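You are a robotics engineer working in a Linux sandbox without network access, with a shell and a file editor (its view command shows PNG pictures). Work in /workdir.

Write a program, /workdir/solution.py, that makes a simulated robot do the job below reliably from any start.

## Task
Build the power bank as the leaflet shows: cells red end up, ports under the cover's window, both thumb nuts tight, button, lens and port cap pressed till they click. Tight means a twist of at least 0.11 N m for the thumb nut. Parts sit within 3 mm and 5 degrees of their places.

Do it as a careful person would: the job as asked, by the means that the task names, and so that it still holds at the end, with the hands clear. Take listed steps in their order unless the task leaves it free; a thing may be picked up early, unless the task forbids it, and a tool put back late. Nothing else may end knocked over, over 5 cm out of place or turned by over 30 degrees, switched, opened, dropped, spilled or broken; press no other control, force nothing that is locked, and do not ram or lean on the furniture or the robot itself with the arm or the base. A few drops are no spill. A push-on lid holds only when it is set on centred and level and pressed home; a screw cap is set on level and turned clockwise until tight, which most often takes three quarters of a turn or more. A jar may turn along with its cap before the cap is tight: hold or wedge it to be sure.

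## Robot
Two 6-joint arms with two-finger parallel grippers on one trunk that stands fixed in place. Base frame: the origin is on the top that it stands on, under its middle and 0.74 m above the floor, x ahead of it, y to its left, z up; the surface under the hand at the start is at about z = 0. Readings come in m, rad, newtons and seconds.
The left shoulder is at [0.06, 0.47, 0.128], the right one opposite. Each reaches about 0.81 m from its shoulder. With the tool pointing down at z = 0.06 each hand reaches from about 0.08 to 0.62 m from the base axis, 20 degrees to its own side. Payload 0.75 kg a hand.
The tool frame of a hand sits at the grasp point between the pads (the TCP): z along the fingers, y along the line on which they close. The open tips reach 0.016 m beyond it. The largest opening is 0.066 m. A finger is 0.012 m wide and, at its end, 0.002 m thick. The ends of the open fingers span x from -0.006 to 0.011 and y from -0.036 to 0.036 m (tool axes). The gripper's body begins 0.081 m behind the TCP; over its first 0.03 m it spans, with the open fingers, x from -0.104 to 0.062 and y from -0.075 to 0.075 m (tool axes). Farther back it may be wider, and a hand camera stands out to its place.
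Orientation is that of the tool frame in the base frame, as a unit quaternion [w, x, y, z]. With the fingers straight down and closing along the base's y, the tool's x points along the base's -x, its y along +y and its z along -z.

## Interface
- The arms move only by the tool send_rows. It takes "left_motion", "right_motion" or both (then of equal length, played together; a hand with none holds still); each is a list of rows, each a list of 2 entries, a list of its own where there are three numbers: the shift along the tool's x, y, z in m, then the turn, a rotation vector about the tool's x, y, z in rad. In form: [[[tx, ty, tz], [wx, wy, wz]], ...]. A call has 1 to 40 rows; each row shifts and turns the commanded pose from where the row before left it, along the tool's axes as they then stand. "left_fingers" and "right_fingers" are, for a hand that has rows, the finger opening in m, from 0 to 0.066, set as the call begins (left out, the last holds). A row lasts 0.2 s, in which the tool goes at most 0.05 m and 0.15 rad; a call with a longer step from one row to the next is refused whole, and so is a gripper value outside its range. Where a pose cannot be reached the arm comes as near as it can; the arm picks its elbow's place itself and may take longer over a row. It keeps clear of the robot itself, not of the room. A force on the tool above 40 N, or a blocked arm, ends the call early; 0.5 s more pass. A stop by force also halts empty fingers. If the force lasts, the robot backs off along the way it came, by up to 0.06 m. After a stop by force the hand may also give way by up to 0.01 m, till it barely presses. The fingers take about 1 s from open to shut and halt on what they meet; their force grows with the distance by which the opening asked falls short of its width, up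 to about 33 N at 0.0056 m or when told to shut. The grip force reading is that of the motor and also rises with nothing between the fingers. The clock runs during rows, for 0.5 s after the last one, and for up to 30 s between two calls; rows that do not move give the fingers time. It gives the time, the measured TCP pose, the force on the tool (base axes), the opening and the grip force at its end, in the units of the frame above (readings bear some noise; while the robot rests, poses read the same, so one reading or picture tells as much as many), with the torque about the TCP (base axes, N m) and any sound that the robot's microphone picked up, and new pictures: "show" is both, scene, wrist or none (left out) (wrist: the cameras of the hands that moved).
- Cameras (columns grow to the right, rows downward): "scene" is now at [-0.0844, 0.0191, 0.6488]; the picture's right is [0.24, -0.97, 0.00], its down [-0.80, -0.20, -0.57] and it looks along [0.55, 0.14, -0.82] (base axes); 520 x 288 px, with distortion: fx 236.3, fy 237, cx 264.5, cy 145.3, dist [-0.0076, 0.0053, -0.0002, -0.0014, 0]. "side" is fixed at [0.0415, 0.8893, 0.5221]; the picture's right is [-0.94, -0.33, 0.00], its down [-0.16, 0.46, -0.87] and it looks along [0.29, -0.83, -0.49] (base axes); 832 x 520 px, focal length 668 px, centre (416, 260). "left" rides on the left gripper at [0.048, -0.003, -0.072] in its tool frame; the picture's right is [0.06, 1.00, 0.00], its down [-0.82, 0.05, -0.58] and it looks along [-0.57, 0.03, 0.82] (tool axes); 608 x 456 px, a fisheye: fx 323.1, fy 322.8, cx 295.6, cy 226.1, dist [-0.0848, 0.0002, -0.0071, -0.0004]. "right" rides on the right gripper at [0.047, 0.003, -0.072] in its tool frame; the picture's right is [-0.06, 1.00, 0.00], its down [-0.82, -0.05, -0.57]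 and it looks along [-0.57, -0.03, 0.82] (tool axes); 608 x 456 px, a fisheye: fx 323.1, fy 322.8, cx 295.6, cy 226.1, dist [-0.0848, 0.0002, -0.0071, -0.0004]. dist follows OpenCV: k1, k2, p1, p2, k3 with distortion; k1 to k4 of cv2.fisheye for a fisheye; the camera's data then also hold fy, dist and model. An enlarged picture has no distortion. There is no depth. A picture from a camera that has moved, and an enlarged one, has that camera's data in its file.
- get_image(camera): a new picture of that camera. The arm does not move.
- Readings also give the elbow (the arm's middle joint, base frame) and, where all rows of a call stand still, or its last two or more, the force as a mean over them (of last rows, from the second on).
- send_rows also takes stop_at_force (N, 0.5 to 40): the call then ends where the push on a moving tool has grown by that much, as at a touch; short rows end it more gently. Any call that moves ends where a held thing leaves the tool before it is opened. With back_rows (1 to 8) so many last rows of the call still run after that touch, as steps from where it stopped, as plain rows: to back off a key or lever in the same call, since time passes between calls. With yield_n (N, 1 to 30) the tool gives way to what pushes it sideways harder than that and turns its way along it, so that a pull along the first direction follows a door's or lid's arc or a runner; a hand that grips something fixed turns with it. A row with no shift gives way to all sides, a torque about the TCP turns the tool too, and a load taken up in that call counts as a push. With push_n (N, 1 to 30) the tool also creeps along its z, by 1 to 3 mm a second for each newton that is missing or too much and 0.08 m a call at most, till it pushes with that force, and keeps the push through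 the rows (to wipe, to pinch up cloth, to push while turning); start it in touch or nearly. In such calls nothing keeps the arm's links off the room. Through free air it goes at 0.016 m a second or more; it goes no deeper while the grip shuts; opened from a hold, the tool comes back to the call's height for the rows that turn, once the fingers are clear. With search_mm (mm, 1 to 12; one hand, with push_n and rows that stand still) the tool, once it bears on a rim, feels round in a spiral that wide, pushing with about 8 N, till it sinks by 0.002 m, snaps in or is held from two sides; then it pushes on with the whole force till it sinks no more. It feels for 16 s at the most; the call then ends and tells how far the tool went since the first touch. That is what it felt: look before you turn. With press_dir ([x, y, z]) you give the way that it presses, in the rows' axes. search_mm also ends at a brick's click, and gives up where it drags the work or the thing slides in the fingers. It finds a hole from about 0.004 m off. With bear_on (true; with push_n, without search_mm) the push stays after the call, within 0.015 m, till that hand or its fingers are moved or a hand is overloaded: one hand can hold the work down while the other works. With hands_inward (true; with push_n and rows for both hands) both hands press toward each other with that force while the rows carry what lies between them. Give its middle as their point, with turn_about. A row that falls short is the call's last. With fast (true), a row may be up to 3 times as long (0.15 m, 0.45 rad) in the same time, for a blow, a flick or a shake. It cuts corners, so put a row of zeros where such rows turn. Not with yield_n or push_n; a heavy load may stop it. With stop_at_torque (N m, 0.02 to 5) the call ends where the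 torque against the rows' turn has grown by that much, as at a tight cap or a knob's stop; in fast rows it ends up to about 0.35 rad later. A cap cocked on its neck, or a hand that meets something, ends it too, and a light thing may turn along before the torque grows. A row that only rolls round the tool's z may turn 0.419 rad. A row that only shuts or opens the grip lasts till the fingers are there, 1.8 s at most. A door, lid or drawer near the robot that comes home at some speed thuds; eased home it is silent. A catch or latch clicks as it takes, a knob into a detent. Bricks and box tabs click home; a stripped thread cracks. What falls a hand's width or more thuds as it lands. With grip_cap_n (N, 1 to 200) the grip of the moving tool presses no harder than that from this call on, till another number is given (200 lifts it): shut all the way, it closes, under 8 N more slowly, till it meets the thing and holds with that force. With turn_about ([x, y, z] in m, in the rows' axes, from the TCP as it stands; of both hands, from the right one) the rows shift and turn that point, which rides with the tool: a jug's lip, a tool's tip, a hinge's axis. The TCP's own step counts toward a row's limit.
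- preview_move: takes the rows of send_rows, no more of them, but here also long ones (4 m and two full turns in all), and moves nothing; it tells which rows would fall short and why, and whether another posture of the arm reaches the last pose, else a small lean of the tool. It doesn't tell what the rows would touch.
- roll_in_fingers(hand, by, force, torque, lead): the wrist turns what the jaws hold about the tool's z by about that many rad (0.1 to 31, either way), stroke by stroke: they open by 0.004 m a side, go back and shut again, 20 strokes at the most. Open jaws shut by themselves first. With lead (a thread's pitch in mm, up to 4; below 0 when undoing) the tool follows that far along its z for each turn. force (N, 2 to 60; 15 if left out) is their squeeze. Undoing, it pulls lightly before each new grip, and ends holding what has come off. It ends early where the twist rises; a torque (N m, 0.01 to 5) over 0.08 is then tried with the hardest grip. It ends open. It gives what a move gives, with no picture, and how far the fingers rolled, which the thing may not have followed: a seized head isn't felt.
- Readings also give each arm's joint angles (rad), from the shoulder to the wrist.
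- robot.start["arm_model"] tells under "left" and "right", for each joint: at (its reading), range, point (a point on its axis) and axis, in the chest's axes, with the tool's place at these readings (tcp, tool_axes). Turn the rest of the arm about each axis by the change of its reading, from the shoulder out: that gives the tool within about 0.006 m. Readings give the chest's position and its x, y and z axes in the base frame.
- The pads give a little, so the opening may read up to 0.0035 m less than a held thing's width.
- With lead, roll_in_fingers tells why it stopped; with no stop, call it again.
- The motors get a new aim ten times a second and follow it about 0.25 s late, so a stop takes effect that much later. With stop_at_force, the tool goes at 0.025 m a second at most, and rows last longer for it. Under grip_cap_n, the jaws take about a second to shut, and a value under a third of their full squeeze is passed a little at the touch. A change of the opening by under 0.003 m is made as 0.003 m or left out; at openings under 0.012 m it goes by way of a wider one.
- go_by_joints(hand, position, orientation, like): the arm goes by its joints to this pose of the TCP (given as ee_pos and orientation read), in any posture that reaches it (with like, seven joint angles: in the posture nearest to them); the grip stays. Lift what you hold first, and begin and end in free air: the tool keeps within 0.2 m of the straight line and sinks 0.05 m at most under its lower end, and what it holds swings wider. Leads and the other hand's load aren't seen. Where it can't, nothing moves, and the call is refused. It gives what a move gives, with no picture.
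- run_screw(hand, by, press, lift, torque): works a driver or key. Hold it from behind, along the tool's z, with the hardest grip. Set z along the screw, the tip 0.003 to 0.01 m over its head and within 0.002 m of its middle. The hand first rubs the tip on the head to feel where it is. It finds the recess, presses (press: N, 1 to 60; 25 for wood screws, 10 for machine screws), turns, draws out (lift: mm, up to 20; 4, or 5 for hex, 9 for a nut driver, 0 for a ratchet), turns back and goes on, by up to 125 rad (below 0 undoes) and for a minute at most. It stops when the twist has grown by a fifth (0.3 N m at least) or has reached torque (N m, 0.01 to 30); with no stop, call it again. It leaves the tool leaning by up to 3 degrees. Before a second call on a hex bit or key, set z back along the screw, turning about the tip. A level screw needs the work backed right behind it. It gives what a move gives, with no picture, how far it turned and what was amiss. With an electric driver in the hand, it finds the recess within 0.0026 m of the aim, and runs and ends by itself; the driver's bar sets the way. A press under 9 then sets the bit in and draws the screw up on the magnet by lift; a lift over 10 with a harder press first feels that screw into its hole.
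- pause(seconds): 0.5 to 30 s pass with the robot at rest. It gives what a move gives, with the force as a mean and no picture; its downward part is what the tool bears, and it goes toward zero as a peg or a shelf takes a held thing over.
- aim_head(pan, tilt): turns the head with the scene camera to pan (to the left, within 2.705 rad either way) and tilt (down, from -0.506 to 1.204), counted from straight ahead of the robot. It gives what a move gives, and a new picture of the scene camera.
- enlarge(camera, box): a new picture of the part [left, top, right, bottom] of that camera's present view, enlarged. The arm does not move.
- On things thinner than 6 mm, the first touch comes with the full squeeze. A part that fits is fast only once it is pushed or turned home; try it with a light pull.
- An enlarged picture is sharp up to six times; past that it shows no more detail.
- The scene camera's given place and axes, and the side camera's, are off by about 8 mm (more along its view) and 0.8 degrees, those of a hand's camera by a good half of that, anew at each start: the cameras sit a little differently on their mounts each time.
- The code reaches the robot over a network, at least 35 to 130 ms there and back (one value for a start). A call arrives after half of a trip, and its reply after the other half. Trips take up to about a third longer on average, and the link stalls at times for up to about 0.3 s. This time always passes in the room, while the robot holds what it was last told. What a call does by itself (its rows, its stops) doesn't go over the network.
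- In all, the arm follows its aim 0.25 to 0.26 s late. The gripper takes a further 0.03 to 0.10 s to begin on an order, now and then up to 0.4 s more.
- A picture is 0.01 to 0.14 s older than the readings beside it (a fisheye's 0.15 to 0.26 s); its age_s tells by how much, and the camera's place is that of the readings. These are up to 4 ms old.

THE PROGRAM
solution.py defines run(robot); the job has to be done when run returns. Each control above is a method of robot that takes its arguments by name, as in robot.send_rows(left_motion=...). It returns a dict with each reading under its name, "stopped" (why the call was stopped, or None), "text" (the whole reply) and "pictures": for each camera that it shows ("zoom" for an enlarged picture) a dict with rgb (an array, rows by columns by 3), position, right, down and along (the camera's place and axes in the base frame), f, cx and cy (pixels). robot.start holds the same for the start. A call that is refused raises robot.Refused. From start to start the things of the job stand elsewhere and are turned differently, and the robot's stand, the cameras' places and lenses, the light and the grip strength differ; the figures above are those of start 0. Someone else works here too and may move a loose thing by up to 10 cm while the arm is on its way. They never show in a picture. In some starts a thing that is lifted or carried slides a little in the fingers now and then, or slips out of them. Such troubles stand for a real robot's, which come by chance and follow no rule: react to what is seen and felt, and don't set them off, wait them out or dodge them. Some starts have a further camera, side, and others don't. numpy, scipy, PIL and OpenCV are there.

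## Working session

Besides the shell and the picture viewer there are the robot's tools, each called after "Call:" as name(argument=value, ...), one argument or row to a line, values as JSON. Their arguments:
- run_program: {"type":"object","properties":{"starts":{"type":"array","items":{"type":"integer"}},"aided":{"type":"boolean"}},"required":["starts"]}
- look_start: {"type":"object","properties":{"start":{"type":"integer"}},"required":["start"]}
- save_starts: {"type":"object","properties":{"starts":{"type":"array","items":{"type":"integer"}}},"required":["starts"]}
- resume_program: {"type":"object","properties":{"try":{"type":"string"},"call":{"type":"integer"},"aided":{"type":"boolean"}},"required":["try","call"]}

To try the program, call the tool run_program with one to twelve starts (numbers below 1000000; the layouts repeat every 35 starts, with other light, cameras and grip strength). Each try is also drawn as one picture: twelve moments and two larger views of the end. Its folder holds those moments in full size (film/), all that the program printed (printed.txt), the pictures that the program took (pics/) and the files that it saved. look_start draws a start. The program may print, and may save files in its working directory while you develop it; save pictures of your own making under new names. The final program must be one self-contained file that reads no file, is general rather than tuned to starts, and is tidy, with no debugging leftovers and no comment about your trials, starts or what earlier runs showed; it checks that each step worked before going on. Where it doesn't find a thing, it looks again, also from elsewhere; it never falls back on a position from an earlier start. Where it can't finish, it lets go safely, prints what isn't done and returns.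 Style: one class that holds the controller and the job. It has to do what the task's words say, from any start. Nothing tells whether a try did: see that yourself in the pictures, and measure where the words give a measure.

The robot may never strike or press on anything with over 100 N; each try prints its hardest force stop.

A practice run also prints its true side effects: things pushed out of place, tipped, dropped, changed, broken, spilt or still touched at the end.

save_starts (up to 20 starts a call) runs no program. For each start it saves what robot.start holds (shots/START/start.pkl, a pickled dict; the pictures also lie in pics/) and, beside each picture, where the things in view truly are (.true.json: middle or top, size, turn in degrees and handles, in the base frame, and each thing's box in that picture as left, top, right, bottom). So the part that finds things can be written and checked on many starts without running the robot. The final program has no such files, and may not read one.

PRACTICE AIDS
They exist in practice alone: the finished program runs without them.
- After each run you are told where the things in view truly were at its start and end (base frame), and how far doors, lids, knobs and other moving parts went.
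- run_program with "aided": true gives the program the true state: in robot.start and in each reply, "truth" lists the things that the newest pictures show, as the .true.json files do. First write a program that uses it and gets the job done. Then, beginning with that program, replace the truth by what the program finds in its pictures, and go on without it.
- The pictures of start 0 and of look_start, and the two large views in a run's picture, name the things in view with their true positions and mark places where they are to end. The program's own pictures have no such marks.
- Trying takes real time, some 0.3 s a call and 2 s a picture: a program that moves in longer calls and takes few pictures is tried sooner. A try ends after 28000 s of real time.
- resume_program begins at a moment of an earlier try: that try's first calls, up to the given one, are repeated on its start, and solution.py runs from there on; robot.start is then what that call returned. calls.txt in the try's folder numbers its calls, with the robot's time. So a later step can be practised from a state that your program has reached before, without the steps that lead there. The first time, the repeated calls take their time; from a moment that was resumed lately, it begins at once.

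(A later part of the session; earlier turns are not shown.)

```bash
cd /workdir && cat src/c_ctl.py src/d_find.py
```

```text
# ---------------------------------------------------------------- the job

# An arm's calibration: joint offsets, the place and turn of its foot, those of its camera's mount.
CALIBRATION_SPREAD = np.r_[[0.008] * 3, [0.04] * 3, [0.012, 0.012, 0.005], [0.008, 0.008, 0.015], [0.004] * 3, [0.008] * 3]
VIEW_NOISE = np.r_[[0.13 * MM] * 3, [0.0005] * 3]
TRAVEL = 0.19                                     # a tool height above everything on the mat
# Tool poses that show each hand camera the mat: the place, then yaw, lean and tip in degrees.
CALIBRATION_POSES = {
    "left": (((0.31, 0.14, 0.21), 0, -12, 0), ((0.29, 0.15, 0.19), -45, 0, 0), ((0.308, 0.17, 0.17), -90, 0, 0),
             ((0.29, 0.20, 0.18), -90, 25, 0), ((0.30, 0.06, 0.17), -90, 5, 0), ((0.308, 0.10, 0.18), -90, -25, 0),
             ((0.22, 0.14, 0.18), -90, 0, 25), ((0.37, 0.16, 0.18), -90, 0, -25), ((0.30, 0.28, 0.18), -90, -8, 0),
             ((0.308, 0.18, 0.18), 60, -8, 0), ((0.33, 0.27, 0.21), 0, -15, 0)),
    "right": (((0.30, -0.05, 0.20), 0, -12, 0), ((0.26, -0.07, 0.17), 45, 0, 0), ((0.26, -0.11, 0.16), 90, 15, 0),
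              ((0.26, -0.03, 0.16), 90, -15, 0), ((0.32, -0.06, 0.16), 90, 0, 22), ((0.19, -0.05, 0.16), 70, 0, -22),
              ((0.22, -0.05, 0.14), 10, 10, 0))}
# Rounds of looks over the table: the arm, the tool's place, its yaw and its leans.
SWEEPS = ([("left", (0.32, y, 0.2), 0, (-24, -4, 16)) for y in (0.48, 0.29, 0.09)] + [("right", (0.32, -0.12, 0.2), 0, (-24, -4, 16))],
          [("left", (x, y, 0.21), -90, (-20, 15)) for x, y in ((0.39, 0.2), (0.39, 0.45), (0.22, 0.5), (0.19, 0.25), (0.27, 0.05))]
          + [("right", (x, -0.12, 0.2), 90, (-20, 15)) for x in (0.2, 0.38)])
OVERVIEWS = (((-0.005, 0, 0.16), 0, 24), ((0, 0.01, 0.17), -90, 5))      # of the stack: from the base plate, yaw, lean
PARK = (0.33, 0.42, 0.24)                         # from the robot's base, to the arm's own side
SEEK = np.array([(0, 0), (0, 0), (1, 0), (-1, 0), (0, 1), (0, -1)]) * 1.2 * MM      # offsets for a part that does not go in
SHAKE = np.outer((11, -9, 7, -5, 3, 0), (0, 0, 0, 1, 1, 1)) / 1000                 # leaves the wrist amid its friction
STIRS = (0.01, 0.018, 0.026)                      # rad, by which the wrist circles a part that rests on its guide
STROKE = (2.7, -2.3)                              # the last joint's angles between which it turns a nut
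STIFFNESS = 150                                   # N m/rad, of shoulder and elbow
PUSHES = (8, 15, 22, 29, 45)                      # N
TIGHT = 0.11                                      # N m
ROOMY = 1 * MM                                    # the rating of a grip that is good enough
GAPE, RELEASE = 5 * MM, 3 * MM                    # how far each finger stands off a part before and after a grip


class Unfinished(Exception):
    """A step that could not be done."""


class Mishap(Exception):
    """Something went wrong that another try can put right."""


class PowerBankBuilder:
    """Calibrates the arms, then fetches and fits the parts in the leaflet's order."""

    def __init__(self, robot):
        self.robot = robot
        self.left, self.right = self.arms = [
            SimpleNamespace(name=name, side=side, foot=np.eye(4), mount=None, calibration=np.zeros(18), sightings=[],
                            q=None, aim=None, way=np.zeros(6), trim=np.zeros((2, 6)), adrift=False, unanchored=0, rested=True,
                            width=OPEN, force=np.zeros(3), plan=None, held=None, grip_width=0.0)
            for name, side in (("left", 1), ("right", -1))]
        self.parts, self.fitted, self.base, self.clicks = [], [], frame(BASE), 0
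        self.read(robot.start)
        for arm in self.arms:
            arm.mount = inverse(forward(arm.side, arm.q)) @ given_pose(self.picture(arm.name))
            self.lose_aim(arm)

    # ---- readings and moves

    def read(self, reply):
        """Takes in a reply. The joint angles are refined by the finer reading of the tool's pose."""
        for arm in self.arms:
            q = np.delete(reply[arm.name + "_joint angles"], 2)
            told = frame(reply[arm.name + "_ee_pos"])
            told[:3, :3] = Rotation.from_quat(np.roll(reply[arm.name + "_orientation"], -1)).as_matrix()
            pose, slope = slopes(lambda joints: forward(arm.side, joints), q)
            weighted = slope.T * np.r_[[1e8] * 3, [1e6] * 3]
            arm.q = q + np.linalg.solve(weighted @ slope + 2e6 * np.eye(6), weighted @ gap(pose, told))
            arm.width = reply[arm.name + "_grip_width"]
            arm.force = np.array(reply[arm.name + "_ft_force"])
        self.clicks += any(word in str(reply.get("heard")) for word in ("snap", "click"))
        return reply

    def tool(self, arm, q=None, calibration=None):
        """The tool's true pose on the mat."""
        c = arm.calibration if calibration is None else calibration
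        return frame(c[6:9], c[9:12]) @ arm.foot @ forward(arm.side, (arm.q if q is None else q) + c[:6])

    def mount(self, arm, calibration=None):
        c = arm.calibration if calibration is None else calibration
        return frame(c[12:15], c[15:]) @ arm.mount

    def joints(self, arm, pose):
        """The joint readings at which the tool truly has this pose."""
        c = arm.calibration
        return joints_for(arm.side, inverse(frame(c[6:9], c[9:12]) @ arm.foot) @ pose) - c[:6]

    def reaches(self, arm, pose):
        q = self.joints(arm, pose)
        from_trunk = np.linalg.norm(carried(inverse(arm.foot) @ pose, [(0, 0, -HAND), (-0.1, 0, -0.1), (0.06, 0, -0.1)])[:, :2], axis=1)
        return bool(np.all(q > JOINT_LOW) and np.all(q < JOINT_HIGH) and q[2] + arm.calibration[2] > 0.4 and from_trunk.min() > 0.105)

    def send(self, arm, aims, fingers=None, **options):
        """Runs the arm through these joint aims, one row each."""
        rows, pose = [], forward(arm.side, arm.aim)
        for aim in aims:
            target = forward(arm.side, aim)
            change = step(pose, target)
            turn = 0.41 if np.abs(change[:5]).max() < 1e-9 else 0.145
            count = int(max(np.linalg.norm(change[:3]) / 0.048, np.linalg.norm(change[3:]) / turn)) + 1
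            stops = [between(pose, target, part / count) for part in range(count + 1)]
            rows += [step(a, b).round(9).reshape(2, 3).tolist() for a, b in zip(stops, stops[1:])]
            pose, arm.aim = target, aim
        if fingers is not None:
            options[arm.name + "_fingers"] = float(np.clip(fingers, 0, OPEN))
        arm.rested, arm.unanchored = False, arm.unanchored + 1
        for first in range(0, len(rows), 40):
            reply = self.read(self.robot.send_rows(**{arm.name + "_motion": rows[first:first + 40]}, **options))
            if reply["stopped"] or "out of reach" in reply["text"]:
                self.lose_aim(arm)
                break
        if arm.held is not None and arm.width < 0.5 * arm.grip_width:
            arm.held = None
            raise Mishap("it slipped out of the fingers")
        return reply

    def lose_aim(self, arm):
        """After a move that the robot steered itself, its aim is known only to be near the tool."""
        arm.aim, arm.way, arm.adrift = arm.q.copy(), np.zeros(6), True

    def lag(self, arm, q):
        return friction_lag(arm.side, q, arm.way) + arm.trim[0] + arm.way * arm.trim[1]

    def follow(self, arm, path, free=True, **options):
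        """Runs the arm through these joint angles, aiming ahead of them by what friction holds back."""
        aims, last = [], arm.q
        for q in path:
            moved = np.abs(q - last) > 0.0015
            arm.way = np.where(moved, np.sign(q - last), arm.way)
            last = np.where(moved, q, last)
            aims.append(q + self.lag(arm, q))
        moved = np.abs(path[-1] - arm.q) > 0.01
        reply = self.send(arm, aims, **options)
        if free and not arm.adrift and not reply["stopped"]:
            arm.trim += np.array([np.ones(6), arm.way]) * moved * np.clip(path[-1] - arm.q, -0.006, 0.006) * 0.08
        return reply

    def move(self, arm, *poses, pace=0.04, **options):
        """Moves the tool in straight lines through the poses, by pace a row, and eases into the last."""
        path, start = [], self.tool(arm)
        for pose in poses:
            change = gap(start, pose)
            swing = np.abs(self.joints(arm, pose) - self.joints(arm, start)).max()
            count = int(max(np.linalg.norm(change[:3]) / pace, max(swing, np.linalg.norm(change[3:])) / 0.13)) + 1
            parts = np.arange(1, count + 1) / count
            if pose is poses[-1] and np.linalg.norm(change[:3]) / count > 0.012:
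                parts = np.r_[parts[:-1], 1 - 0.3 / count, 1]
            path += [self.joints(arm, self.blend(arm, start, pose, part)) for part in parts]
            start = pose
        return self.follow(arm, path, **options)

    def blend(self, arm, start, end, part):
        """A pose on the way; the wrist turns the way round that its joints allow."""
        first, last = self.joints(arm, start), self.joints(arm, end)
        if np.abs(last - first)[3:].max() < 0.5:
            return between(start, end, part)
        pose = self.tool(arm, first + part * (last - first))
        pose[:3, 3] = start[:3, 3] + part * (end[:3, 3] - start[:3, 3])
        return self.within_reach(arm, pose)

    def anchor(self, arm):
        """In free air, makes the robot's aim a known one again; it creeps a little with every call."""
        aim = arm.q + self.lag(arm, arm.q)
        pose = forward(arm.side, aim)
        try:
            self.read(self.robot.go_by_joints(
                hand=arm.name, position=pose[:3, 3].tolist(), like=np.insert(arm.q, 2, 0).tolist(),
                orientation=np.roll(Rotation.from_matrix(pose[:3, :3]).as_quat(), 1).tolist()))
            arm.aim, arm.adrift, arm.unanchored = aim, False, 0
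        except self.robot.Refused:
            pass

    # ---- pictures

    def picture(self, camera, box=None):
        if box is None:
            return self.robot.get_image(camera=camera)["pictures"][camera]
        return self.robot.enlarge(camera=camera, box=[int(side) for side in box])["pictures"]["zoom"]

    def look(self, arm, box=None):
        """A view of the hand's camera once the arm is at rest, with the fingers masked out."""
        if not arm.rested:
            self.read(self.robot.pause(seconds=0.5))
            arm.rested = True
        mount = self.mount(arm)
        holding = arm.held is not None
        fingers = [carried(inverse(mount), corners) for corners in finger_points(arm.width + holding * 1.5 * MM)]
        view = make_view(self.picture(arm.name, box), self.tool(arm) @ mount, fingers)
        view.any_step = 0.5 * holding
        return view

    def close_look(self, arm, wide, points):
        """An enlarged view of the points."""
        spots = pixels(wide, points)
        size = np.array(wide.clear.shape[::-1])
        side = np.clip(np.ptp(spots, axis=0).max() + 24, 104, size[1])
        corner = np.clip((spots.min(0) + spots.max(0) - side) / 2, 0, size - side)
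        view = self.look(arm, np.r_[corner, corner + side])
        view.centre += 0.5 * view.focal / wide.focal
        return view

    # ---- calibration

    def find_mat(self):
        """Places the mat roughly from the head camera, by its blue and its orange plate."""
        picture = self.picture("scene")
        view, grain, low = make_view(picture, given_pose(picture)), 4 * MM, np.array([-0.05, -0.6])
        colours, shown = mosaic([view], grid(low, (0.75, 0.9), grain, MAT_TOP))
        red, green, blue = np.moveaxis(colours / (colours.sum(2, keepdims=True) + 30), 2, 0)
        evidence = np.where(blue - np.maximum(green, red + 0.06) > 0.04, 1.0, -0.6 * (colours.sum(2) > 170)) * shown
        size = np.round((MAT_HIGH - MAT_LOW) / grain).astype(int)
        best = (0, None)
        for yaw in np.arange(-20, 21, 2) * DEG:
            template = np.zeros(size + 50, np.float32)
            corners = carried(frame(turn=(0, 0, yaw)), [(x, y, 0) for x, y in ((1, 1), (1, -1), (-1, -1), (-1, 1))]
                              * np.r_[size / 2, 0])[:, :2] + (size + 49) / 2
            cv2.fillConvexPoly(template, np.round(corners[:, ::-1]).astype(np.int32), 1)
            score = cv2.matchTemplate(evidence.astype(np.float32), template, cv2.TM_CCORR) / template.sum()
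            if score.max() > best[0]:
                middle = low + (np.array(np.unravel_index(score.argmax(), score.shape)) + (size + 49) / 2) * grain
                best = score.max(), frame((*middle, 0), (0, 0, yaw)) @ frame((*(MAT_LOW + MAT_HIGH) / -2, 0))
        if best[0] < 0.15:
            return False
        guesses = [fit([view], mat_edges, pose, (0.02, 0.02, 0.001, 0.002, 0.002, 0.05), 8 * MM)
                   for pose in scan(view, mat_edges, [best[1]], 0.03)]
        mat = max(guesses, key=lambda guess: guess.share).pose
        for arm in self.arms:
            arm.foot = inverse(frame((*mat[:2, 3], 0), (0, 0, yaw_of(mat))))
        return True

    def solve_calibration(self, arm):
        """Fits the arm's calibration to all its sightings of the mat and gives its covariance."""
        for _ in range(2):
            information = np.diag(CALIBRATION_SPREAD ** -2)
            pull = -information @ arm.calibration
            for q, camera, weight in arm.sightings:
                pose, slope = slopes(lambda c: self.tool(arm, q, c) @ self.mount(arm, c), arm.calibration)
                miss = gap(pose, camera)
                weight = weight / (1 + miss @ weight @ miss / 30) if len(arm.sightings) > 3 else weight
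                information += slope.T @ weight @ slope
                pull += slope.T @ weight @ miss
            arm.calibration = arm.calibration + np.linalg.solve(information, pull)
        return np.linalg.inv(information)

    def sight_mat(self, arm, covariance):
        """Measures the camera's pose against the mat and adds it to the arm's sightings, if the fit is good."""
        view = self.look(arm)
        slope = slopes(lambda c: self.tool(arm, None, c) @ self.mount(arm, c), arm.calibration)[1]
        spread = np.sqrt(np.diag(slope @ covariance @ slope.T)) + VIEW_NOISE
        doubt = 2 * (spread[:3].max() + 0.25 * spread[3:].max())
        pivot = frame((*view.pose[:2, 3], 0))
        model = lambda eye: placed(inverse(pivot), mat_edges(eye + pivot[:3, 3]))
        starts = [pivot]
        if doubt > 5 * MM:
            turns = [pivot @ frame(turn=(0, 0, yaw)) for yaw in np.array((0, -1.2, 1.2)) * spread[5]]
            starts = scan(view, model, turns, min(doubt, 0.045), 6)
        found = max((fit([view], model, start, (0.02,) * 3 + (0.06,) * 3, min(doubt + 2 * MM, 7 * MM)) for start in starts),
                    key=lambda guess: guess.share * guess.count, default=None)
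        if found is None or found.share < 0.5:
            return False
        camera = pivot @ inverse(found.pose) @ view.pose
        lever = np.eye(6)
        lever[:3, 3:] = np.cross(camera[:3, 3] - pivot[:3, 3], np.eye(3))
        scatter = lever @ np.linalg.inv(found.information + np.eye(6)) @ lever.T + np.diag(VIEW_NOISE ** 2)
        arm.sightings.append((arm.q, camera, np.linalg.inv(scatter)))
        return True

    def within_reach(self, arm, pose):
        """The pose, drawn toward the shoulder as far as needed."""
        toward = carried(arm.foot, SHOULDER * (1, arm.side, 1))[:2] - pose[:2, 3]
        for part in np.arange(0, 0.5, 0.01):
            if self.reaches(arm, shifted(pose, *(toward * part))):
                break
        return shifted(pose, *(toward * part))

    def park(self, arm):
        pose = arm.foot @ tool_pose(np.multiply(PARK, (1, arm.side, 1)), 0)
        if np.linalg.norm(gap(self.tool(arm), pose)[:2]) > 0.05:
            self.hop(arm, pose)

    def column(self, arm, pose, height):
        """Poses that rise from a pose to a height, as straight up as the arm's reach allows."""
        rise = height - pose[2, 3]
        count = int(rise / 0.05) + 1 if rise > 0.01 else 0
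        poses = [self.within_reach(arm, shifted(pose, z=rise * (index + 1) / count)) for index in range(count)]
        return poses[-1:] if count and np.allclose(poses[-1][:2, 3], pose[:2, 3]) else poses

    def hop(self, arm, pose, height=TRAVEL, **options):
        """Goes to a pose by way of a safe height."""
        if arm.adrift or arm.unanchored > 25:
            rise = self.column(arm, self.tool(arm), height)
            if rise:
                self.move(arm, *rise)
            self.anchor(arm)
        return self.move(arm, *self.column(arm, self.tool(arm), height), *self.column(arm, pose, height)[::-1], pose, **options)

    def travel(self, arm, pose, height=TRAVEL, **options):
        """The same, with the other arm out of the way."""
        self.park(self.left if arm is self.right else self.right)
        return self.hop(arm, pose, height, **options)

    def calibrate(self, arm):
        """Shows the camera the mat from all sides."""
        covariance = np.diag(CALIBRATION_SPREAD ** 2)
        for place, *angles in CALIBRATION_POSES[arm.name] * 2:
            if len(arm.sightings) == len(CALIBRATION_POSES[arm.name]):
                break
            self.travel(arm, self.within_reach(arm, tool_pose(place, *np.radians(angles))), height=0.14)
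            if self.sight_mat(arm, covariance):
                covariance = self.solve_calibration(arm)
        if len(arm.sightings) < 5:
            raise Unfinished(f"the {arm.name} hand's camera does not find the mat")

    # ---- finding the parts

    def obstacles(self, near=None, without=()):
        """Points on all that stands on the table, or on what is near a pose."""
        points = np.vstack([FIXTURES] + [carried(arm.foot, ARM_FOOT + SHOULDER * (1, arm.side, 0)) for arm in self.arms]
                           + [carried(part.pose, part.kind.skin) for part in self.parts + self.fitted
                              if not any(part is other for other in without)])
        return points if near is None else points[np.linalg.norm(points[:, :2] - near[:2, 3], axis=1) < 0.16]

    def missing(self, kind):
        """How many parts of a kind are still to be found."""
        return sum(stage.kind is kind for stage in STAGES) - sum(part.kind is kind for part in self.parts + self.fitted)

    def sweep(self, looks):
        views = []
        for name, place, yaw, leans in looks:
            arm = getattr(self, name)
            for lean in leans:
                self.travel(arm, self.within_reach(arm, tool_pose(place, yaw * DEG, lean * DEG)), fingers=OPEN)
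                views.append(self.look(arm))
        return views

    def survey(self, sweeps):
        """Finds the loose parts afresh. What is found is masked out before smaller things are sought."""
        views = [view for looks in sweeps for view in self.sweep(looks)]
        floor = grid((0.08, -0.28), (0.53, 0.61), 1.5 * MM)
        floor[..., 2] = floor_under(floor)
        conceal(views, carried(self.base, skin(rectangle(0.03, 0.062), 0, 0)))
        for part in self.fitted:
            conceal(views, carried(part.pose, part.kind.skin))
        known, self.parts = [part for part in self.parts if part.sure], []
        for kind, rests, hue, closely in SOUGHT:
            for pose in candidates(views, kind, rests, hue, floor, self.missing(kind)):
                if self.missing(kind) and not any(same_place(part, kind, pose, 0.01) for part in self.parts):
                    if closely:
                        part = next((part for part in known if part.kind is kind and same_place(part, kind, pose, 0.003)), None)
                        part = part or self.examine(kind, pose)
                    else:
                        part = loose_part(kind, fit(views, kind.edges, pose, (0.003, 0.003, 0.004, 0.02, 0.02, 0.05), 2.5 * MM))
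                    if part and self.missing(part.kind):
                        self.parts.append(part)
                        conceal(views, carried(part.pose, part.kind.skin))
        self.note("survey", "; ".join("%s %.0f %.0f %.0f y%.0f t%.0f" % (p.kind.name, *1000 * middle_of(p.kind, p.pose), yaw_of(p.pose) / DEG, tilt_of(p.pose) / DEG) for p in self.parts))

    def viewpoints(self, middle, headings):
        """Rated poses of either hand that show its camera a place, with nothing in between."""
        points = self.obstacles(frame(middle))
        others = points[np.linalg.norm(points - middle, axis=1) > 0.016]
        others = others[others[:, 2] > middle[2] + 0.008]
        for arm in self.arms:
            for heading in headings:
                for distance in (0.18, 0.24):
                    pose = tool_pose((0, 0, 0), heading, -4 * DEG)
                    sight = (pose @ arm.mount)[:3, :3] @ (0, 0.12, 1)
                    pose[:3, 3] = middle - distance * sight - (pose @ arm.mount)[:3, 3]
                    room = self.room(arm, pose, OPEN, 0, points)
                    clear = np.linalg.norm(np.cross(others - middle, sight), axis=1).min(initial=0.014)
                    if room > 2 * MM:
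                        yield SimpleNamespace(arm=arm, pose=pose, heading=heading, rating=room + clear - 0.02 * distance)

    def examine(self, kind, pose):
        """Looks at a small or fallen part closely from two sides, and gives it as it truly lies, if it is there."""
        middle, views = middle_of(kind, pose), []
        first = np.arctan2(pose[1, 2], pose[0, 2])
        options = list(self.viewpoints(middle, first + np.arange(0, 2 * np.pi, np.pi / 4)))
        pairs = [(a, b) for a in options for b in options if a.arm is b.arm and 1 < (a.heading - b.heading) % (2 * np.pi) < 2.5]
        for option in max(pairs, key=lambda pair: pair[0].rating + pair[1].rating + 0.002 * abs(np.cos(pair[0].heading - first)), default=()):
            self.travel(option.arm, option.pose, fingers=OPEN)
            views.append(self.close_look(option.arm, self.look(option.arm), middle + (kind.half[1] + kind.height / 2) * np.r_[np.eye(3), -np.eye(3)]))
        return identify(views, kind, pose, self.note) if views else None
```

```bash
cd /workdir && cat src/e_plan.py
```

```text
    # ---- planning the grips

    def room(self, arm, pose, width, gape, obstacles):
        """Rates a pose of the hand by the room that it has, and by how easy it is for the arm."""
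        if pose[2, 2] > -0.4 or not self.reaches(arm, pose) or not self.reaches(arm, shifted(pose, z=0.04)):
            return -1.0
        widest = min(width + 2 * gape, OPEN)
        corners = carried(pose, np.vstack([*finger_points(widest), HAND_CORNERS]))
        q = self.joints(arm, pose) + arm.calibration[:6]
        room = min(3 * (corners[:, 2] - floor_under(corners)).min(), before_leaflet(corners).min(), 0.03 * (q[2] - 0.7))
        room = hand_distance(carried(inverse(pose), obstacles), width, widest).min(initial=room)
        strain = 0.3 * abs(q[5]) + abs(q[3]) + 3 * max(0.7 - q[4], 0) + 3 * min(np.arccos(-pose[2, 2]), 0.5)
        return min(room, 0.004 + 0.1 * min(room, 0.012)) - 0.0005 * strain

    def best_turn(self, arm, kind, pose, grip, gape, obstacles):
        """Of the poses that look like this one, that in which the grip has most room, and its rating."""
        level = [each for each in pose @ kind.alike if abs(each[2, 0]) < 0.12 or not kind.round]
        return max(((self.room(arm, each @ grip.pose, grip.width, gape, obstacles), each) for each in level),
                   key=lambda entry: entry[0], default=(-1.0, pose))

    def endings(self, part, arms, grips, goals):
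        """For each arm and grip, the best of the rated goals at which to let the part go."""
        goals = [(worth, pose, self.obstacles(pose, [part])) for worth, pose in sorted(goals, key=lambda goal: -goal[0])]
        endings = []
        for arm in arms:
            for grip in grips:
                ending = SimpleNamespace(arm=arm, part=part, grip=grip, rating=-0.02, end=None, stage=None)
                for worth, pose, obstacles in goals:
                    if worth > ending.rating:
                        room, end = self.best_turn(arm, part.kind, pose, grip, RELEASE, obstacles)
                        room -= 1.2 * MM * (floor_under(pose[:3, 3]) == 0)
                        if min(room, worth) > ending.rating:
                            ending.rating, ending.end = min(room, worth), end
                endings.append(ending)
        return [ending for ending in endings if ending.end is not None]

    def best_plan(self, part, pose, endings, without=()):
        """The best of the endings for a part that is taken up at this pose."""
        obstacles, best = self.obstacles(pose, [part, *without]), SimpleNamespace(rating=-1.0)
        for ending in sorted(endings, key=lambda ending: -ending.rating):
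            if ending.rating + 0.6 * MM - ending.grip.cost > best.rating:
                room, start = self.best_turn(ending.arm, part.kind, pose, ending.grip, GAPE, obstacles)
                rating = min(room, ending.rating) + 0.1 * max(room, ending.rating) - ending.grip.cost
                if rating > best.rating:
                    best = SimpleNamespace(**{**vars(ending), "rating": rating, "start": start})
        return best

    def free_spots(self, part):
        """Places where a part can stand well clear of all else, the mat's first."""
        places = grid((0.13, -0.11), (0.45, 0.56), 0.01).reshape(-1, 3)
        places[:, 2] = floor_under(places)
        clear = KDTree(np.vstack([self.obstacles(), LETTERING])[:, :2]).query(places[:, :2])[0]
        size = np.linalg.norm(part.kind.half) if not part.kind.round else max(part.kind.half[0], part.kind.height / 2)
        clear[np.all(np.abs(places - BASE)[:, :2] < (0.04, 0.072), axis=1)] = 0
        spots = []
        for index in np.argsort(-np.minimum(clear - size, 0.04) - 3 * places[:, 2] + 0.02 * np.linalg.norm(places - BASE, axis=1)):
            if clear[index] > size + 6 * MM and all(np.linalg.norm(places[index] - spot) > 0.055 for spot in spots):
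                spots.append(places[index])
        return spots[:22]

    def seatings(self, part, stage):
        """The endings at a stage's seat. The best one counts as roomy, since no other seat will do."""
        grips = [SCREWING] if part.kind is NUT else [grip for grip in part.kind.grips if grip.width == part.kind.width]
        endings = self.endings(part, [self.left], grips, [(1.0, shifted(self.base @ stage.seat, z=stage.drop))])
        bonus = max([4 * MM - max(ending.rating for ending in endings), 0]) if endings else 0
        for ending in endings:
            ending.stage, ending.rating = stage, ending.rating + bonus
        return endings

    def routes(self, part, stage):
        """Gives the endings of ever longer ways to the seat: straight there, by way of a free spot where the part
        is stood up, and by way of one more spot where it can be taken better."""
        kind, upright = part.kind, tilt_of(part.pose) < 20 * DEG
        endings = self.seatings(part, stage)
        yield endings
        spots = self.free_spots(part)
        if upright:
            stands = [resting(kind, yaw) for yaw in range(0, 360 // len(kind.alike), 30)]
            goals = [(self.best_plan(part, shifted(stand, *spot), endings).rating, shifted(stand, *spot)) for spot in spots for stand in stands]
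            yield self.endings(part, self.arms, kind.grips, goals)
            return
        worths = [self.best_plan(part, shifted(resting(kind, 0), *spot), endings).rating for spot in spots]
        stands = standing(kind) if kind is CELL else toppled(kind, 14)
        goals = [(worth, shifted(stand, *spot)) for worth, spot in zip(worths, spots) for stand in stands]
        endings = self.endings(part, self.arms, turning_grips(kind, (30, 40, 50, 58)), goals)
        yield endings
        lying = [shifted(rest, *spot) for spot in spots for rest in toppled(kind)]
        endings = sorted(endings, key=lambda ending: -ending.rating)[:12]
        goals = [(self.best_plan(part, pose, endings).rating, pose) for pose in lying]
        yield self.endings(part, self.arms, turning_grips(kind, (60, 75, 90, 105, 135)), goals)

    def plan(self, stage):
        """The next move toward a stage: of a part of its kind, or of one that is in the way."""
        parts = [part for part in self.parts if part.kind is stage.kind]
        parts = [part for part in parts if same_place(part, stage.kind, self.base @ stage.seat, 0.02)] or parts
        best = SimpleNamespace(rating=-1.0)
        for level in zip_longest(*(self.routes(part, stage) for part in parts), fillvalue=[]):
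            plans = [self.best_plan(part, part.pose, endings) for part, endings in zip(parts, level)]
            self.note("  level", [round(1000 * plan.rating, 1) for plan in plans])
            best = max([best] + plans, key=lambda plan: plan.rating)
            if best.rating > ROOMY:
                return best
        clearing = self.clearing(parts[0])
        if clearing.rating > max(best.rating, 0):
            return clearing
        if best.rating < -3 * MM:
            raise Mishap("there is no room for the fingers")
        return best

    def clearing(self, part):
        """A move that takes away the neighbour which is most in the way of a part."""
        grips = part.kind.grips if tilt_of(part.pose) < 20 * DEG else turning_grips(part.kind, (90,))
        anywhere = [SimpleNamespace(arm=arm, grip=grip, rating=0.01) for arm in self.arms for grip in grips]
        near = [other for other in self.parts if other is not part and same_place(other, part.kind, part.pose, 0.13)]
        gains = [self.best_plan(part, part.pose, anywhere, [other]).rating for other in near]
        if max(gains, default=-1) < self.best_plan(part, part.pose, anywhere).rating + 0.3 * MM:
            return SimpleNamespace(rating=-1.0)
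        other = near[np.argmax(gains)]
        routes = list(self.routes(other, next(stage for stage in STAGES if stage.kind is other.kind)))
        return self.best_plan(other, other.pose, routes[-1])
```

```bash
cd /workdir && cat src/f_hand.py
```

```text
    # ---- fine moves

    def line_up(self, arm, pose, point, above=0.0, length=0.0, tolerance=0.55 * MM):
        """Stops the tool so that the shoulder alone, in lowering it by above, brings its point onto that of the pose.

        The heavy joints stick and slip, so the wrist takes out what they miss. Length is how far
        from the point a turn about the vertical matters. Tells whether the tool got near.
        """
        goal = self.joints(arm, pose)
        slope = slopes(lambda q: self.tool(arm, q) @ frame(point), goal)[1]
        slope *= np.array([1, 1, 1, 0.02, 0.02, length + 0.005])[:, None]
        lift = np.eye(6)[1] * above / slope[2, 1]
        self.follow(arm, [(arm.q + goal + lift) / 2] + [goal + lift] * 2)
        change = np.zeros(6)
        for attempt in range(8):
            self.nudge(arm, change, shake=True)
            off = arm.q - goal
            off[1] -= slope[2] @ off / slope[2, 1]
            miss = np.linalg.norm((slope @ off)[[0, 1, 5]])
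            height = slope[2] @ (arm.q - goal) - above
            self.note("line", attempt, 1000 * (slope @ off)[[0, 1, 5]], round(1000 * height, 1))
            if miss < tolerance * (1 + 0.1 * attempt) and abs(height) < max(MM, min(0.4 * above, 4 * MM)):
                return True
            change, fine = np.zeros(6), [1, 3, 4, 5][:3 + (length > 0)]
            change[fine] = np.linalg.lstsq(slope[:, fine], slope @ (goal + lift - arm.q), rcond=None)[0]
            tilt = np.linalg.norm(slope[3:5] @ (goal + lift - arm.q - change)) / 0.02
            change[1] *= abs(height) > max(0.7 * MM, min(0.3 * above, 3 * MM))
            if tilt > 0.018 + 0.004 * attempt:
                change = goal + lift - arm.q
        return miss < 2.5 * MM

    def nudge(self, arm, change, rows=2, shake=False, **options):
        """Turns some joints a little and lets the others rest."""
        heavy, wrist = np.array([0, 1, 1, 0, 0, 0], bool), SHAKE[0] > 0
        turned = (np.abs(change) > 0.0007) | wrist
        start, before = arm.q, self.lag(arm, arm.q)
        arm.way = np.where(turned, np.sign(change), arm.way * ~heavy) * ~wrist
        aim = self.lag(arm, start) + np.where(heavy, start, arm.aim - before)
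        offsets = SHAKE if shake else np.zeros((rows + 1, 6))
        reply = self.send(arm, [aim + change * turned * min((row + 1) / rows, 1) + offset for row, offset in enumerate(offsets)], **options)
        self.note("   nudge", 1000 * change, 1000 * (arm.q - start))
        return reply

    def lower(self, arm, depth, **options):
        """Lowers the tool by the shoulder alone."""
        slope = slopes(lambda q: self.tool(arm, q), arm.q)[1]
        return self.nudge(arm, -np.eye(6)[1] * depth / slope[2, 1], 2 + int(depth / (4 * MM)), **options)

    def stir(self, arm, radius):
        """Circles the tool by the wrist, out to a radius and back, while the shoulder keeps its push."""
        angles = np.linspace(0, 4 * np.pi, 17)
        spiral = radius * np.minimum(1.5 * np.sin(angles / 4), 1)[:, None] * np.c_[np.cos(angles), np.sin(angles)]
        self.send(arm, arm.aim + spiral[1:] @ np.eye(6)[3:5])

    def lift(self, arm, height, pace=0.008):
        self.move(arm, self.within_reach(arm, shifted(self.tool(arm), z=height)), pace=pace, free=False)

    def fingers(self, arm, opening, **options):
        return self.send(arm, [arm.aim], opening, **options)

    # ---- taking and leaving

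    def pick(self, plan):
        """Measures the part once more, takes it and lifts it."""
        arm, part, kind, width = plan.arm, plan.part, plan.part.kind, plan.grip.width
        arm.plan, part.sure = plan, False
        self.travel(arm, shifted(plan.start @ plan.grip.pose, z=0.03), fingers=width + 2 * GAPE)
        wide, spread = self.look(arm), (0.004, 0.004, 0.0003, 0.004, 0.004, 0.08)
        rough = fit([wide], kind.edges, plan.start, spread, 3 * MM)
        view = self.close_look(arm, wide, carried(rough.pose, kind.skin))
        found = fit([view], kind.edges, rough.pose, spread, 1 * MM)
        self.note("measure", kind.name, 1000 * gap(plan.start, found.pose), round(rough.share, 2), round(found.share, 2))
        self.fits.append((self.robot.n, kind.name, found.pose, view.pose))
        if found.share < 0.45:
            raise Mishap("it is no longer where it was seen")
        plan.start = part.pose = found.pose
        pose = part.pose @ plan.grip.pose
        if not self.line_up(arm, pose, PAD, 0.018, tolerance=1 * MM):
            raise Mishap("the hand does not get over it")
        self.lower(arm, self.tool(arm)[2, 3] - pose[2, 3])
        self.note("at grip", 1000 * step(pose, self.tool(arm)))
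        reply = self.fingers(arm, 0, grip_cap_n=kind.squeeze if kind.squeeze < 33 else 200)
        self.note("shut", arm.width, reply[arm.name + "_grasp_force"], 1000 * step(pose, self.tool(arm)))
        if not width - 4 * MM < arm.width < width + 2 * MM:
            raise Mishap("the fingers did not close on it")
        off = carried(inverse(self.tool(arm)) @ pose, PAD) - PAD
        arm.held, arm.grip_width = shifted(inverse(plan.grip.pose), off[0], 0, off[2]), arm.width
        self.lift(arm, 0.025)

    def measure_held(self, arm, wide):
        """Measures how the part lies in the fingers, in which it may have slid or swung."""
        kind, tool = arm.plan.part.kind, self.tool(arm)
        pose, spread = tool @ arm.held, (0.001, 0.001, 0.001, 0.02, 0.02, 0.02)
        view = self.close_look(arm, wide, np.vstack([carried(shifted(pose, z=slide), kind.skin) for slide in (0, -0.008)]))
        found = fit([view], kind.edges, pose, spread, 1.5 * MM)
        slides = np.array([(0, 0, -3), (0, 0, -6), (0, 0, -9), (3, 0, -2), (-3, 0, -2), (0, 3, -2), (0, -3, -2), (0, 0, 3)]) * MM
        swings = [tool @ frame(PAD, (0, angle * DEG, 0)) @ frame(-PAD) @ arm.held for angle in (-4, 4, -9, 9, -15, 15, -22, 22)]
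        for start in [shifted(pose, *slide) for slide in slides] + swings:
            other = fit([view], kind.edges, start, spread, 2 * MM)
            if other.share > found.share + 0.06:
                found = other
        self.note("held", kind.name, 1000 * gap(pose, found.pose), round(found.share, 2), "from plan", 1000 * step(inverse(arm.plan.grip.pose), inverse(tool) @ found.pose))
        self.fits.append((self.robot.n, kind.name, found.pose, view.pose))
        if found.share > 0.45:
            arm.held = inverse(tool) @ found.pose
        return found.share > 0.45

    def safe_height(self, arm):
        """The tool's height at which the held part passes over the rods."""
        lowest = carried(self.tool(arm) @ arm.held, arm.plan.part.kind.skin)[:, 2].min()
        return max(ROD_TOP + 0.025 + self.tool(arm)[2, 3] - lowest, 0.17 + 0.05 * (self.tool(arm)[2, 2] > -0.9))

    def set_down(self, arm, place):
        """Leaves the held part at a place on the table."""
        self.travel(arm, shifted(place @ inverse(arm.held), z=0.025), self.safe_height(arm))
        self.measure_held(arm, self.look(arm))
        pose = place @ inverse(arm.held)
        self.line_up(arm, pose, arm.held[:3, 3], 0.016, tolerance=1.2 * MM)
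        self.lower(arm, self.tool(arm)[2, 3] - pose[2, 3] + 0.5 * MM)
        self.note("set", 1000 * gap(place, self.tool(arm) @ arm.held), arm.force)
        self.release(arm)

    def release(self, arm):
        part = arm.plan.part
        part.pose, arm.held = settled(part.kind, self.tool(arm) @ arm.held), None
        self.fingers(arm, arm.plan.grip.width + 2 * RELEASE)
        self.lift(arm, 0.03, 0.012)
        arm.plan = None

    # ---- fitting

    def measure_stack(self, view, guide):
        """Takes the stack's pose from a guide, if that shows well; the stack has some play."""
        def model(eye):
            edges = guide(eye)
            for stage in STAGES[:len(self.fitted)]:
                if stage.kind in SNAPPING:
                    beside = np.linalg.norm(edges[:, :2] - stage.seat[:2, 3], axis=1) > stage.kind.half[0]
                    edges = np.vstack([edges[beside], placed(stage.seat, stage.kind.edges(eye - stage.seat[:3, 3]))])
            return edges

        for part in self.fitted:
            if part.kind is NUT:
                conceal([view], carried(part.pose, NUT.skin * 1.1))
        found = fit([view], model, self.base, (0.001, 0.001, 0.0001, 1e-4, 1e-4, 0.012), 2.5 * MM)
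        self.note("stack", 1000 * step(frame(BASE), found.pose), round(found.share, 2), found.count)
        self.fits.append((self.robot.n, ([s.guide for s in STAGES] + [guide]).index(guide), found.pose, view.pose))
        return found.pose if found.share > 0.65 and found.count > 15 else self.base

    def measure_guide(self, arm, guide, wide):
        edges = placed(self.base, guide(carried(inverse(self.base), wide.pose[:3, 3])))
        view = self.close_look(arm, wide, edges[:, :3])
        conceal([view], carried(self.tool(arm) @ arm.held, arm.plan.part.kind.skin * 1.05))
        return self.measure_stack(view, guide)

    def off_seat(self, arm, seat):
        """How far the held part is to the side of a seat, and how far above it."""
        off = gap(seat, self.tool(arm) @ arm.held)
        return np.hypot(*off[:2]), off[2]

    def overlook(self, arm, stage, seat):
        """The tool's pose over a seat from which the camera sees the guide beside the held part."""
        pose = shifted(seat, z=stage.entry + max(0.02, stage.crowd + 0.012)) @ inverse(arm.held)
        return shifted(pose, *(-pose[:2, 0] * stage.kind.half[0] * (stage.kind.round and stage.kind is not CELL)))

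    def aim_at(self, arm, stage, seat, aside):
        """Measures the held part and its guide, lines them up, and gives the seat's measured pose."""
        kind, wide = stage.kind, self.look(arm)
        if not self.measure_held(arm, wide):
            raise Mishap("it has shifted in the fingers")
        if stage.guide:
            seat = self.measure_guide(arm, stage.guide, wide) @ inverse(self.base) @ seat
        mouth, point = shifted(seat, *aside, stage.entry) @ inverse(arm.held), arm.held[:3, 3]
        if stage.crowd:
            self.line_up(arm, shifted(mouth, z=stage.crowd), point, 0.006, tolerance=1 * MM)
        self.line_up(arm, mouth, point, 0.005, kind.half[1] * (not kind.round))
        return seat

    def insert(self, arm, stage, planned):
        """Lowers the held part onto its seat."""
        clicks = self.clicks
        self.travel(arm, self.overlook(arm, stage, planned), self.safe_height(arm))
        for aside in SEEK:
            seat = self.aim_at(arm, stage, planned, aside)
            mouth, end = shifted(seat, z=stage.entry), shifted(seat, z=stage.drop)
            self.lower(arm, self.off_seat(arm, mouth)[1] + 0.007)
            self.note("in", 1000 * gap(mouth, self.tool(arm) @ arm.held), arm.force)
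            for radius in STIRS:
                if self.off_seat(arm, mouth)[1] > -3.5 * MM and self.clicks == clicks:
                    self.stir(arm, radius)
                    self.note("stir", 1000 * gap(mouth, self.tool(arm) @ arm.held), arm.force)
            side, height = self.off_seat(arm, mouth)
            if self.clicks > clicks and stage.kind in SNAPPING:
                return
            if side < 3 * MM and height < -0.4 * min(stage.entry, 8 * MM):
                if self.off_seat(arm, end)[1] > 2.5 * MM:
                    self.move(arm, end @ inverse(arm.held), pace=0.006, free=False)
                self.note("down", 1000 * gap(end, self.tool(arm) @ arm.held), arm.force, arm.width)
                side, height = self.off_seat(arm, end)
                if side < 3 * MM and height < 3 * MM:
                    return
            self.note("JAM")
            self.lift(arm, 0.01 + stage.crowd - self.off_seat(arm, mouth)[1])
            self.move(arm, self.overlook(arm, stage, planned))
        raise Mishap("it does not go in")

    def roll(self, arm, angle, pace=0.14, **options):
        """Turns the last joint alone to an angle (a lower one is clockwise), and gives the twist that it then bears."""
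        count = int(abs(angle - arm.aim[5]) / pace) + 1
        reply = self.send(arm, np.linspace(arm.aim, np.r_[arm.aim[:5], angle], count + 1)[1:], **options)
        self.note("roll %.2f" % arm.q[5], 1000 * self.tool(arm)[:3, 3], arm.force, reply[arm.name + "_ft_torque"], arm.width)
        return reply[arm.name + "_ft_torque"][2], reply["stopped"]

    def screw(self, arm, seat):
        """Runs a nut down stroke by stroke, nips it up in small steps, and tells whether its twist showed it tight."""
        pose, idle, tight = shifted(seat, z=1 * MM) @ SCREWING.pose, [0.04], False
        pose = self.tool(arm, np.r_[self.joints(arm, pose)[:5], STROKE[0]])
        self.travel(arm, shifted(pose, z=0.03), height=0.16, fingers=NUT.width + 2 * RELEASE)
        self.line_up(arm, pose, PAD * UP, 0.018)
        self.lower(arm, self.tool(arm)[2, 3] - pose[2, 3])
        for _ in range(12):
            if np.linalg.norm(gap(pose, self.tool(arm))[:3]) > 1.5 * MM:
                self.line_up(arm, pose, PAD * UP, tolerance=0.9 * MM)
            self.nudge(arm, np.zeros(6))
            self.fingers(arm, 0, grip_cap_n=200)
            if abs(arm.width - NUT.width) > 3 * MM:
                break
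            twist, stopped = self.roll(arm, STROKE[1], stop_at_torque=0.08)
            if stopped:
                twists = [self.roll(arm, arm.aim[5] - 0.06)[0] for _ in range(3)]
                while len(twists) < 8 and np.mean(twists[-3:]) < np.median(idle) + 1.5 * TIGHT:
                    twists.append(self.roll(arm, arm.aim[5] - 0.06)[0])
                tight = np.mean(twists[-3:]) > np.median(idle) + TIGHT
                break
            idle.append(twist)
            self.fingers(arm, NUT.width + 2 * RELEASE)
            self.roll(arm, STROKE[0], pace=0.4)
        self.fingers(arm, NUT.width + 2 * RELEASE)
        self.lift(arm, 0.03, 0.012)
        return tight

    def press(self, arm, kind, place):
        """Presses on a part with the shut fingers, ever harder till it clicks."""
        tip, clicks = np.array([PAD[0], 0, 0.0165]), self.clicks
        pose = place @ grip(0.0, kind.height, 0, pad=tip).pose
        self.travel(arm, shifted(pose, z=0.025), height=0.16, fingers=0, grip_cap_n=200)
        self.line_up(arm, pose, tip, 0.008)
        self.lower(arm, self.tool(arm)[2, 3] - pose[2, 3] + 2 * MM)
        touching = arm.aim
        self.note("touch", 1000 * gap(pose, self.tool(arm)), arm.force)
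        yielding = -slopes(lambda q: self.tool(arm, q) @ frame(-HAND * UP), arm.q)[1][2] / STIFFNESS
        for force in PUSHES:
            if self.clicks == clicks and not arm.adrift:
                self.send(arm, np.linspace(arm.aim, touching + force * yielding, 3)[1:])
                self.note("push", force, 1000 * gap(pose, self.tool(arm)), arm.force)
        if not arm.adrift:
            self.send(arm, np.linspace(arm.aim, touching, 4)[1:])
        self.lift(arm, 0.03, 0.012)

    def inspect(self, stage):
        """Looks at the stack from above and gives the pose of the part that was put on, if it shows there."""
        arm, kind = self.left, stage.kind
        for place, yaw, lean in OVERVIEWS:
            self.travel(arm, tool_pose(BASE + place, yaw * DEG, lean * DEG), height=0.16, fingers=OPEN)
            view = self.close_look(arm, self.look(arm), carried(self.base, skin(rectangle(0.03, 0.06), 0.04, 0.11, 0.05)))
            seat = self.base @ stage.seat
            found = max((fit([view], kind.edges, shifted(seat, z=height), (0.001, 0.001, 0.002, 0.02, 0.02, 0.02), 2.5 * MM)
                         for height in (0, 0.005, 0.01)), key=lambda guess: guess.share)
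            self.fits.append((self.robot.n, kind.name, found.pose, view.pose))
            covered = any(part.kind is COVER for part in self.fitted) or kind is COVER
            view.any_step = 0.0 if covered else 0.5
            self.base = self.measure_stack(view, cover_guide if covered else rod_edges)
            self.note("inspect", kind.name, 1000 * gap(self.base @ stage.seat, found.pose), round(found.share, 2))
            if found.share > 0.5:
                return found.pose
        return None

    def secure(self, part, stage, clicks):
        """Tightens or presses a part that is put on, where it needs that, and tells whether it is then in its place."""
        arm, kind, tight = self.left, part.kind, False
        for attempt in range(4):
            pose = self.inspect(stage)
            seat = self.base @ stage.seat
            part.pose = seat if pose is None else pose
            off, upright = gap(seat, part.pose), shifted(seat, *gap(seat, part.pose)[:3])
            if np.hypot(*off[:2]) > 2.5 * MM or tilt_of(part.pose) > 4.5 * DEG:
                return False
            if kind is NUT and not tight:
                tight = attempt < 3 and self.screw(arm, shifted(seat, *off[:2]))
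            elif kind in SNAPPING and self.clicks == clicks:
                if attempt < 3:
                    self.press(arm, kind, upright)
            else:
                return off[2] < 3 * MM
        raise Unfinished(f"the {kind.name} does not " + ("get tight" if kind is NUT else "click"))

    # ---- the job

    def carry_out(self, plan):
        """Makes one planned move and tells whether it fitted the part."""
        arm, part, stage = plan.arm, plan.part, plan.stage
        self.note("PLAN", arm.name, part.kind.name, "fit" if stage else "shift", round(plan.rating * 1000, 1), "alpha %.0f" % (180 - tilt_of(plan.grip.pose) / DEG), 1000 * plan.start[:3, 3], 1000 * plan.end[:3, 3], "tilts %.0f %.0f" % (180 - tilt_of(plan.start @ plan.grip.pose) / DEG, 180 - tilt_of(plan.end @ plan.grip.pose) / DEG))
        upright = tilt_of(part.pose) < 20 * DEG
        self.pick(plan)
        if stage is None:
            self.set_down(arm, plan.end)
            if not upright:
                self.parts = [other for other in self.parts if other is not part]
                self.parts += filter(None, [self.examine(part.kind, part.pose)])
            return False
        clicks = self.clicks
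        self.insert(arm, stage, shifted(plan.end, z=-stage.drop))
        self.release(arm)
        if not self.secure(part, stage, clicks):
            self.note("JAM: not in place")
            return False
        self.parts = [other for other in self.parts if other is not part]
        self.fitted.append(part)
        return True

    def let_go(self):
        """Puts back what a hand still holds, and lifts the hand clear."""
        for arm in self.arms:
            try:
                if arm.held is not None:
                    self.set_down(arm, arm.plan.start)
            except Mishap:
                pass
            if arm.plan:
                self.fingers(arm, arm.plan.grip.width + 2 * GAPE)
                self.lift(arm, 0.03)
                arm.plan = None

    def complete(self, stage):
        mishaps = []
        for _ in range(12):
            try:
                if not any(part.kind is stage.kind for part in self.parts):
                    raise Mishap("it is not to be seen")
                if self.carry_out(self.plan(stage)):
                    return
            except Mishap as mishap:
                self.note("MISHAP", mishap)
                mishaps.append(mishap)
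                self.let_go()
                if len(mishaps) == 5:
                    break
                self.survey(SWEEPS[:len(mishaps)])
        raise Unfinished(f"{stage.kind.name}: {mishaps[-1] if mishaps else 'the hand cannot take it'}")

    def prepare(self):
        for pan, tilt in ((0.25, 0.96), (0.5, 0.9), (0.0, 0.9)):
            self.read(self.robot.aim_head(pan=pan, tilt=tilt))
            if self.find_mat():
                break
            for arm in self.arms:
                self.park(arm)
        else:
            raise Unfinished("the kit's mat is not to be seen")
        for arm in self.arms[::-1]:
            self.calibrate(arm)
        self.survey(SWEEPS[:1])

    def build(self):
        try:
            self.prepare()
            for stage in STAGES:
                self.complete(stage)
            print("The power bank is built.")
        except (Unfinished, Mishap, self.robot.Refused) as trouble:
            print(f"Stopped: {trouble}. Not fitted:", ", ".join(stage.kind.name for stage in STAGES[len(self.fitted):]))
            self.let_go()
        for arm in self.arms:
            self.park(arm)


def run(robot):
    PowerBankBuilder(robot).build()
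```

```bash
cd /workdir && python3 dev/final.py && wc -l solution.py && cat dev/final.py dev/wrap.py && cat dev/harness.py
```

```text
1603 lines
1603 solution.py
import glob,re,ast,sys
s=''.join(open(f).read() for f in sorted(glob.glob('/workdir/src/*.py')))
s=''.join(l for l in s.splitlines(True) if not re.match(r'\s*(self\.note\(|self\.fits\.append\(|note\()',l))
s=s.replace(', self.note)',')').replace(', note):','):')
s=s.replace('        reply = self.fingers(arm, 0, grip_cap_n=kind','        self.fingers(arm, 0, grip_cap_n=kind')
s=re.sub(r'reply = (self\.send\(arm, \[aim \+ change.*)\n        return reply\n',r'return \1\n',s)
ast.parse(s);assert 'note' not in s
open(sys.argv[1] if len(sys.argv)>1 else '/workdir/solution.py','w').write(s);print(len(s.splitlines()),'lines')
import sys; sys.path.insert(0,'/workdir/dev')
from harness import *
def job(b): b.build()
def run(robot): go(robot,job)
import os;os.environ["OMP_NUM_THREADS"]=os.environ["OPENBLAS_NUM_THREADS"]="1"
import pickle,time,sys,traceback,os
import main
from main import *
del run
np.set_printoptions(precision=2,suppress=True,linewidth=200)
KINDS={k.name:k for k in vars(main).values() if isinstance(k,SimpleNamespace) and hasattr(k,'edges')}
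class Pk(pickle.Pickler):
    def persistent_id(s,o): return None if not isinstance(o,SimpleNamespace) else o.name if hasattr(o,'edges') else [x is o for x in STAGES].index(True) if hasattr(o,'entry') else None
class Un(pickle.Unpickler):
    def persistent_load(s,n): return KINDS[n] if n in KINDS else STAGES[n]
LOG=sys.stdout if os.getcwd() in('/workdir','/workdir/dev') else open('log.txt','w')
class Proxy:
    def __init__(s,robot,n=0): s._r=robot;s.n=n;s.start=robot.start;s.Refused=robot.Refused;s.log=[];s.last=robot.start;s.clock=robot.start.get('clock',0)
    def __getattr__(s,name):
        f=getattr(s._r,name)
        def call(**k):
            s.n+=1
            try: r=f(**k)
            except s._r.Refused as e: print('REFUSED',s.n,name,e);raise
            s.log.append((s.n,name,k,{a:b for a,b in r.items() if a!='pictures'}))
            if 'clock' in r: s.last=r;s.clock=r['clock']
            if r['stopped']: print('  [%d] stopped: %s'%(s.n,r['stopped'][:150]),file=LOG)
            odd={a:b for a,b in r.items() if 'sound' in a or 'heard' in a}
            if odd or name in('roll_in_fingers',) or 'push_n' in k: print(s.n,'TEXT',odd,' | '.join(l for l in r['text'].split('\n') if not l.startswith(('left_','right_','chest','head pan'))),file=LOG)
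            return r
        return call
class Dev(PowerBankBuilder):
    def __init__(s,robot,state=None):
        s.looks=[];s.moves=[];s.fits=[]
        if state is None: super().__init__(Proxy(robot))
        else:
            n,d=state;s.clicks=0;s.__dict__.update(d);[a.__dict__.setdefault("unanchored",99) for a in s.arms];s.robot=Proxy(robot,n)
    def look(s,arm,box=None):
        v=super().look(arm,box);v.n=s.robot.n
        s.looks.append(dict(n=s.robot.n,arm=arm.name,q=arm.q.copy(),width=arm.width,box=box,pose=v.pose,centre=v.centre));return v
    def send(s,arm,aims,*a,**k):
        q0=arm.q.copy();r=super().send(arm,aims,*a,**k)
        s.moves.append(dict(n=s.robot.n,arm=arm.name,q0=q0,q=arm.q.copy(),aims=np.array(aims),way=arm.way.copy(),trim=arm.trim.copy(),force=arm.force,stopped=r['stopped']));return r
    def note(s,*w):
        print(s.robot.n,*w,file=LOG,flush=True)
        if w[0] in('MISHAP','JAM'): print(s.robot.n,'stage',len(s.fitted),*w)
    def complete(s,stage):
        super().complete(stage);s.checkpoint(str(len(s.fitted)));s.dump()
    def checkpoint(s,name):
        d={k:v for k,v in s.__dict__.items() if k not in('robot','looks','moves','fits')}
        Pk(open(f'ck_{name}.pkl','wb')).dump((s.robot.n,d));print(f'== {name}: call {s.robot.n} clock {s.robot.clock:.0f} cpu {time.process_time():.0f}',file=LOG,flush=True)
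    def dump(s):
        Pk(open('dev.pkl','wb')).dump(dict(looks=s.looks,moves=s.moves,fits=s.fits,arms=s.arms,calls=s.robot.log,parts=getattr(s,'parts',[])))
def go(robot,job,state=None):
    b=Dev(robot,Un(open(state,'rb')).load() if state else None);t=time.process_time()
    try: job(b)
    except Exception: print(traceback.format_exc()[-900:])
    finally: b.dump();print('fitted %d cpu %.1f clock %.0f calls %d'%(len(b.fitted),time.process_time()-t,b.robot.clock,b.robot.n))
def peek(b,arm,target,size,yaw,lean,dist,ang=15,tip=0):
    T=tool_pose((0,0,0),yaw*DEG,lean*DEG,tip*DEG);local=np.array([.048-dist*np.sin(ang*DEG),0,-.072+dist*np.cos(ang*DEG)])
    T[:3,3]=np.array(target)-T[:3,:3]@local;T=b.within_reach(arm,T)
    if np.linalg.norm(T[:2,3]-b.tool(arm)[:2,3])>.1 or abs(b.joints(arm,T)-arm.q)[5]>.5: b.travel(arm,T,height=.17)
    else: b.move(arm,T)
    w=b.look(arm);pts=np.array(target)+np.array([(x,y,z) for x in(-1,1) for y in(-1,1) for z in(-1,1)])*size
    return w,b.close_look(arm,w,pts)

def P(kind,x,y,z,yaw=0): return SimpleNamespace(kind=kind,sure=True,pose=frame((x,y,z),(0,0,yaw*DEG)))
```

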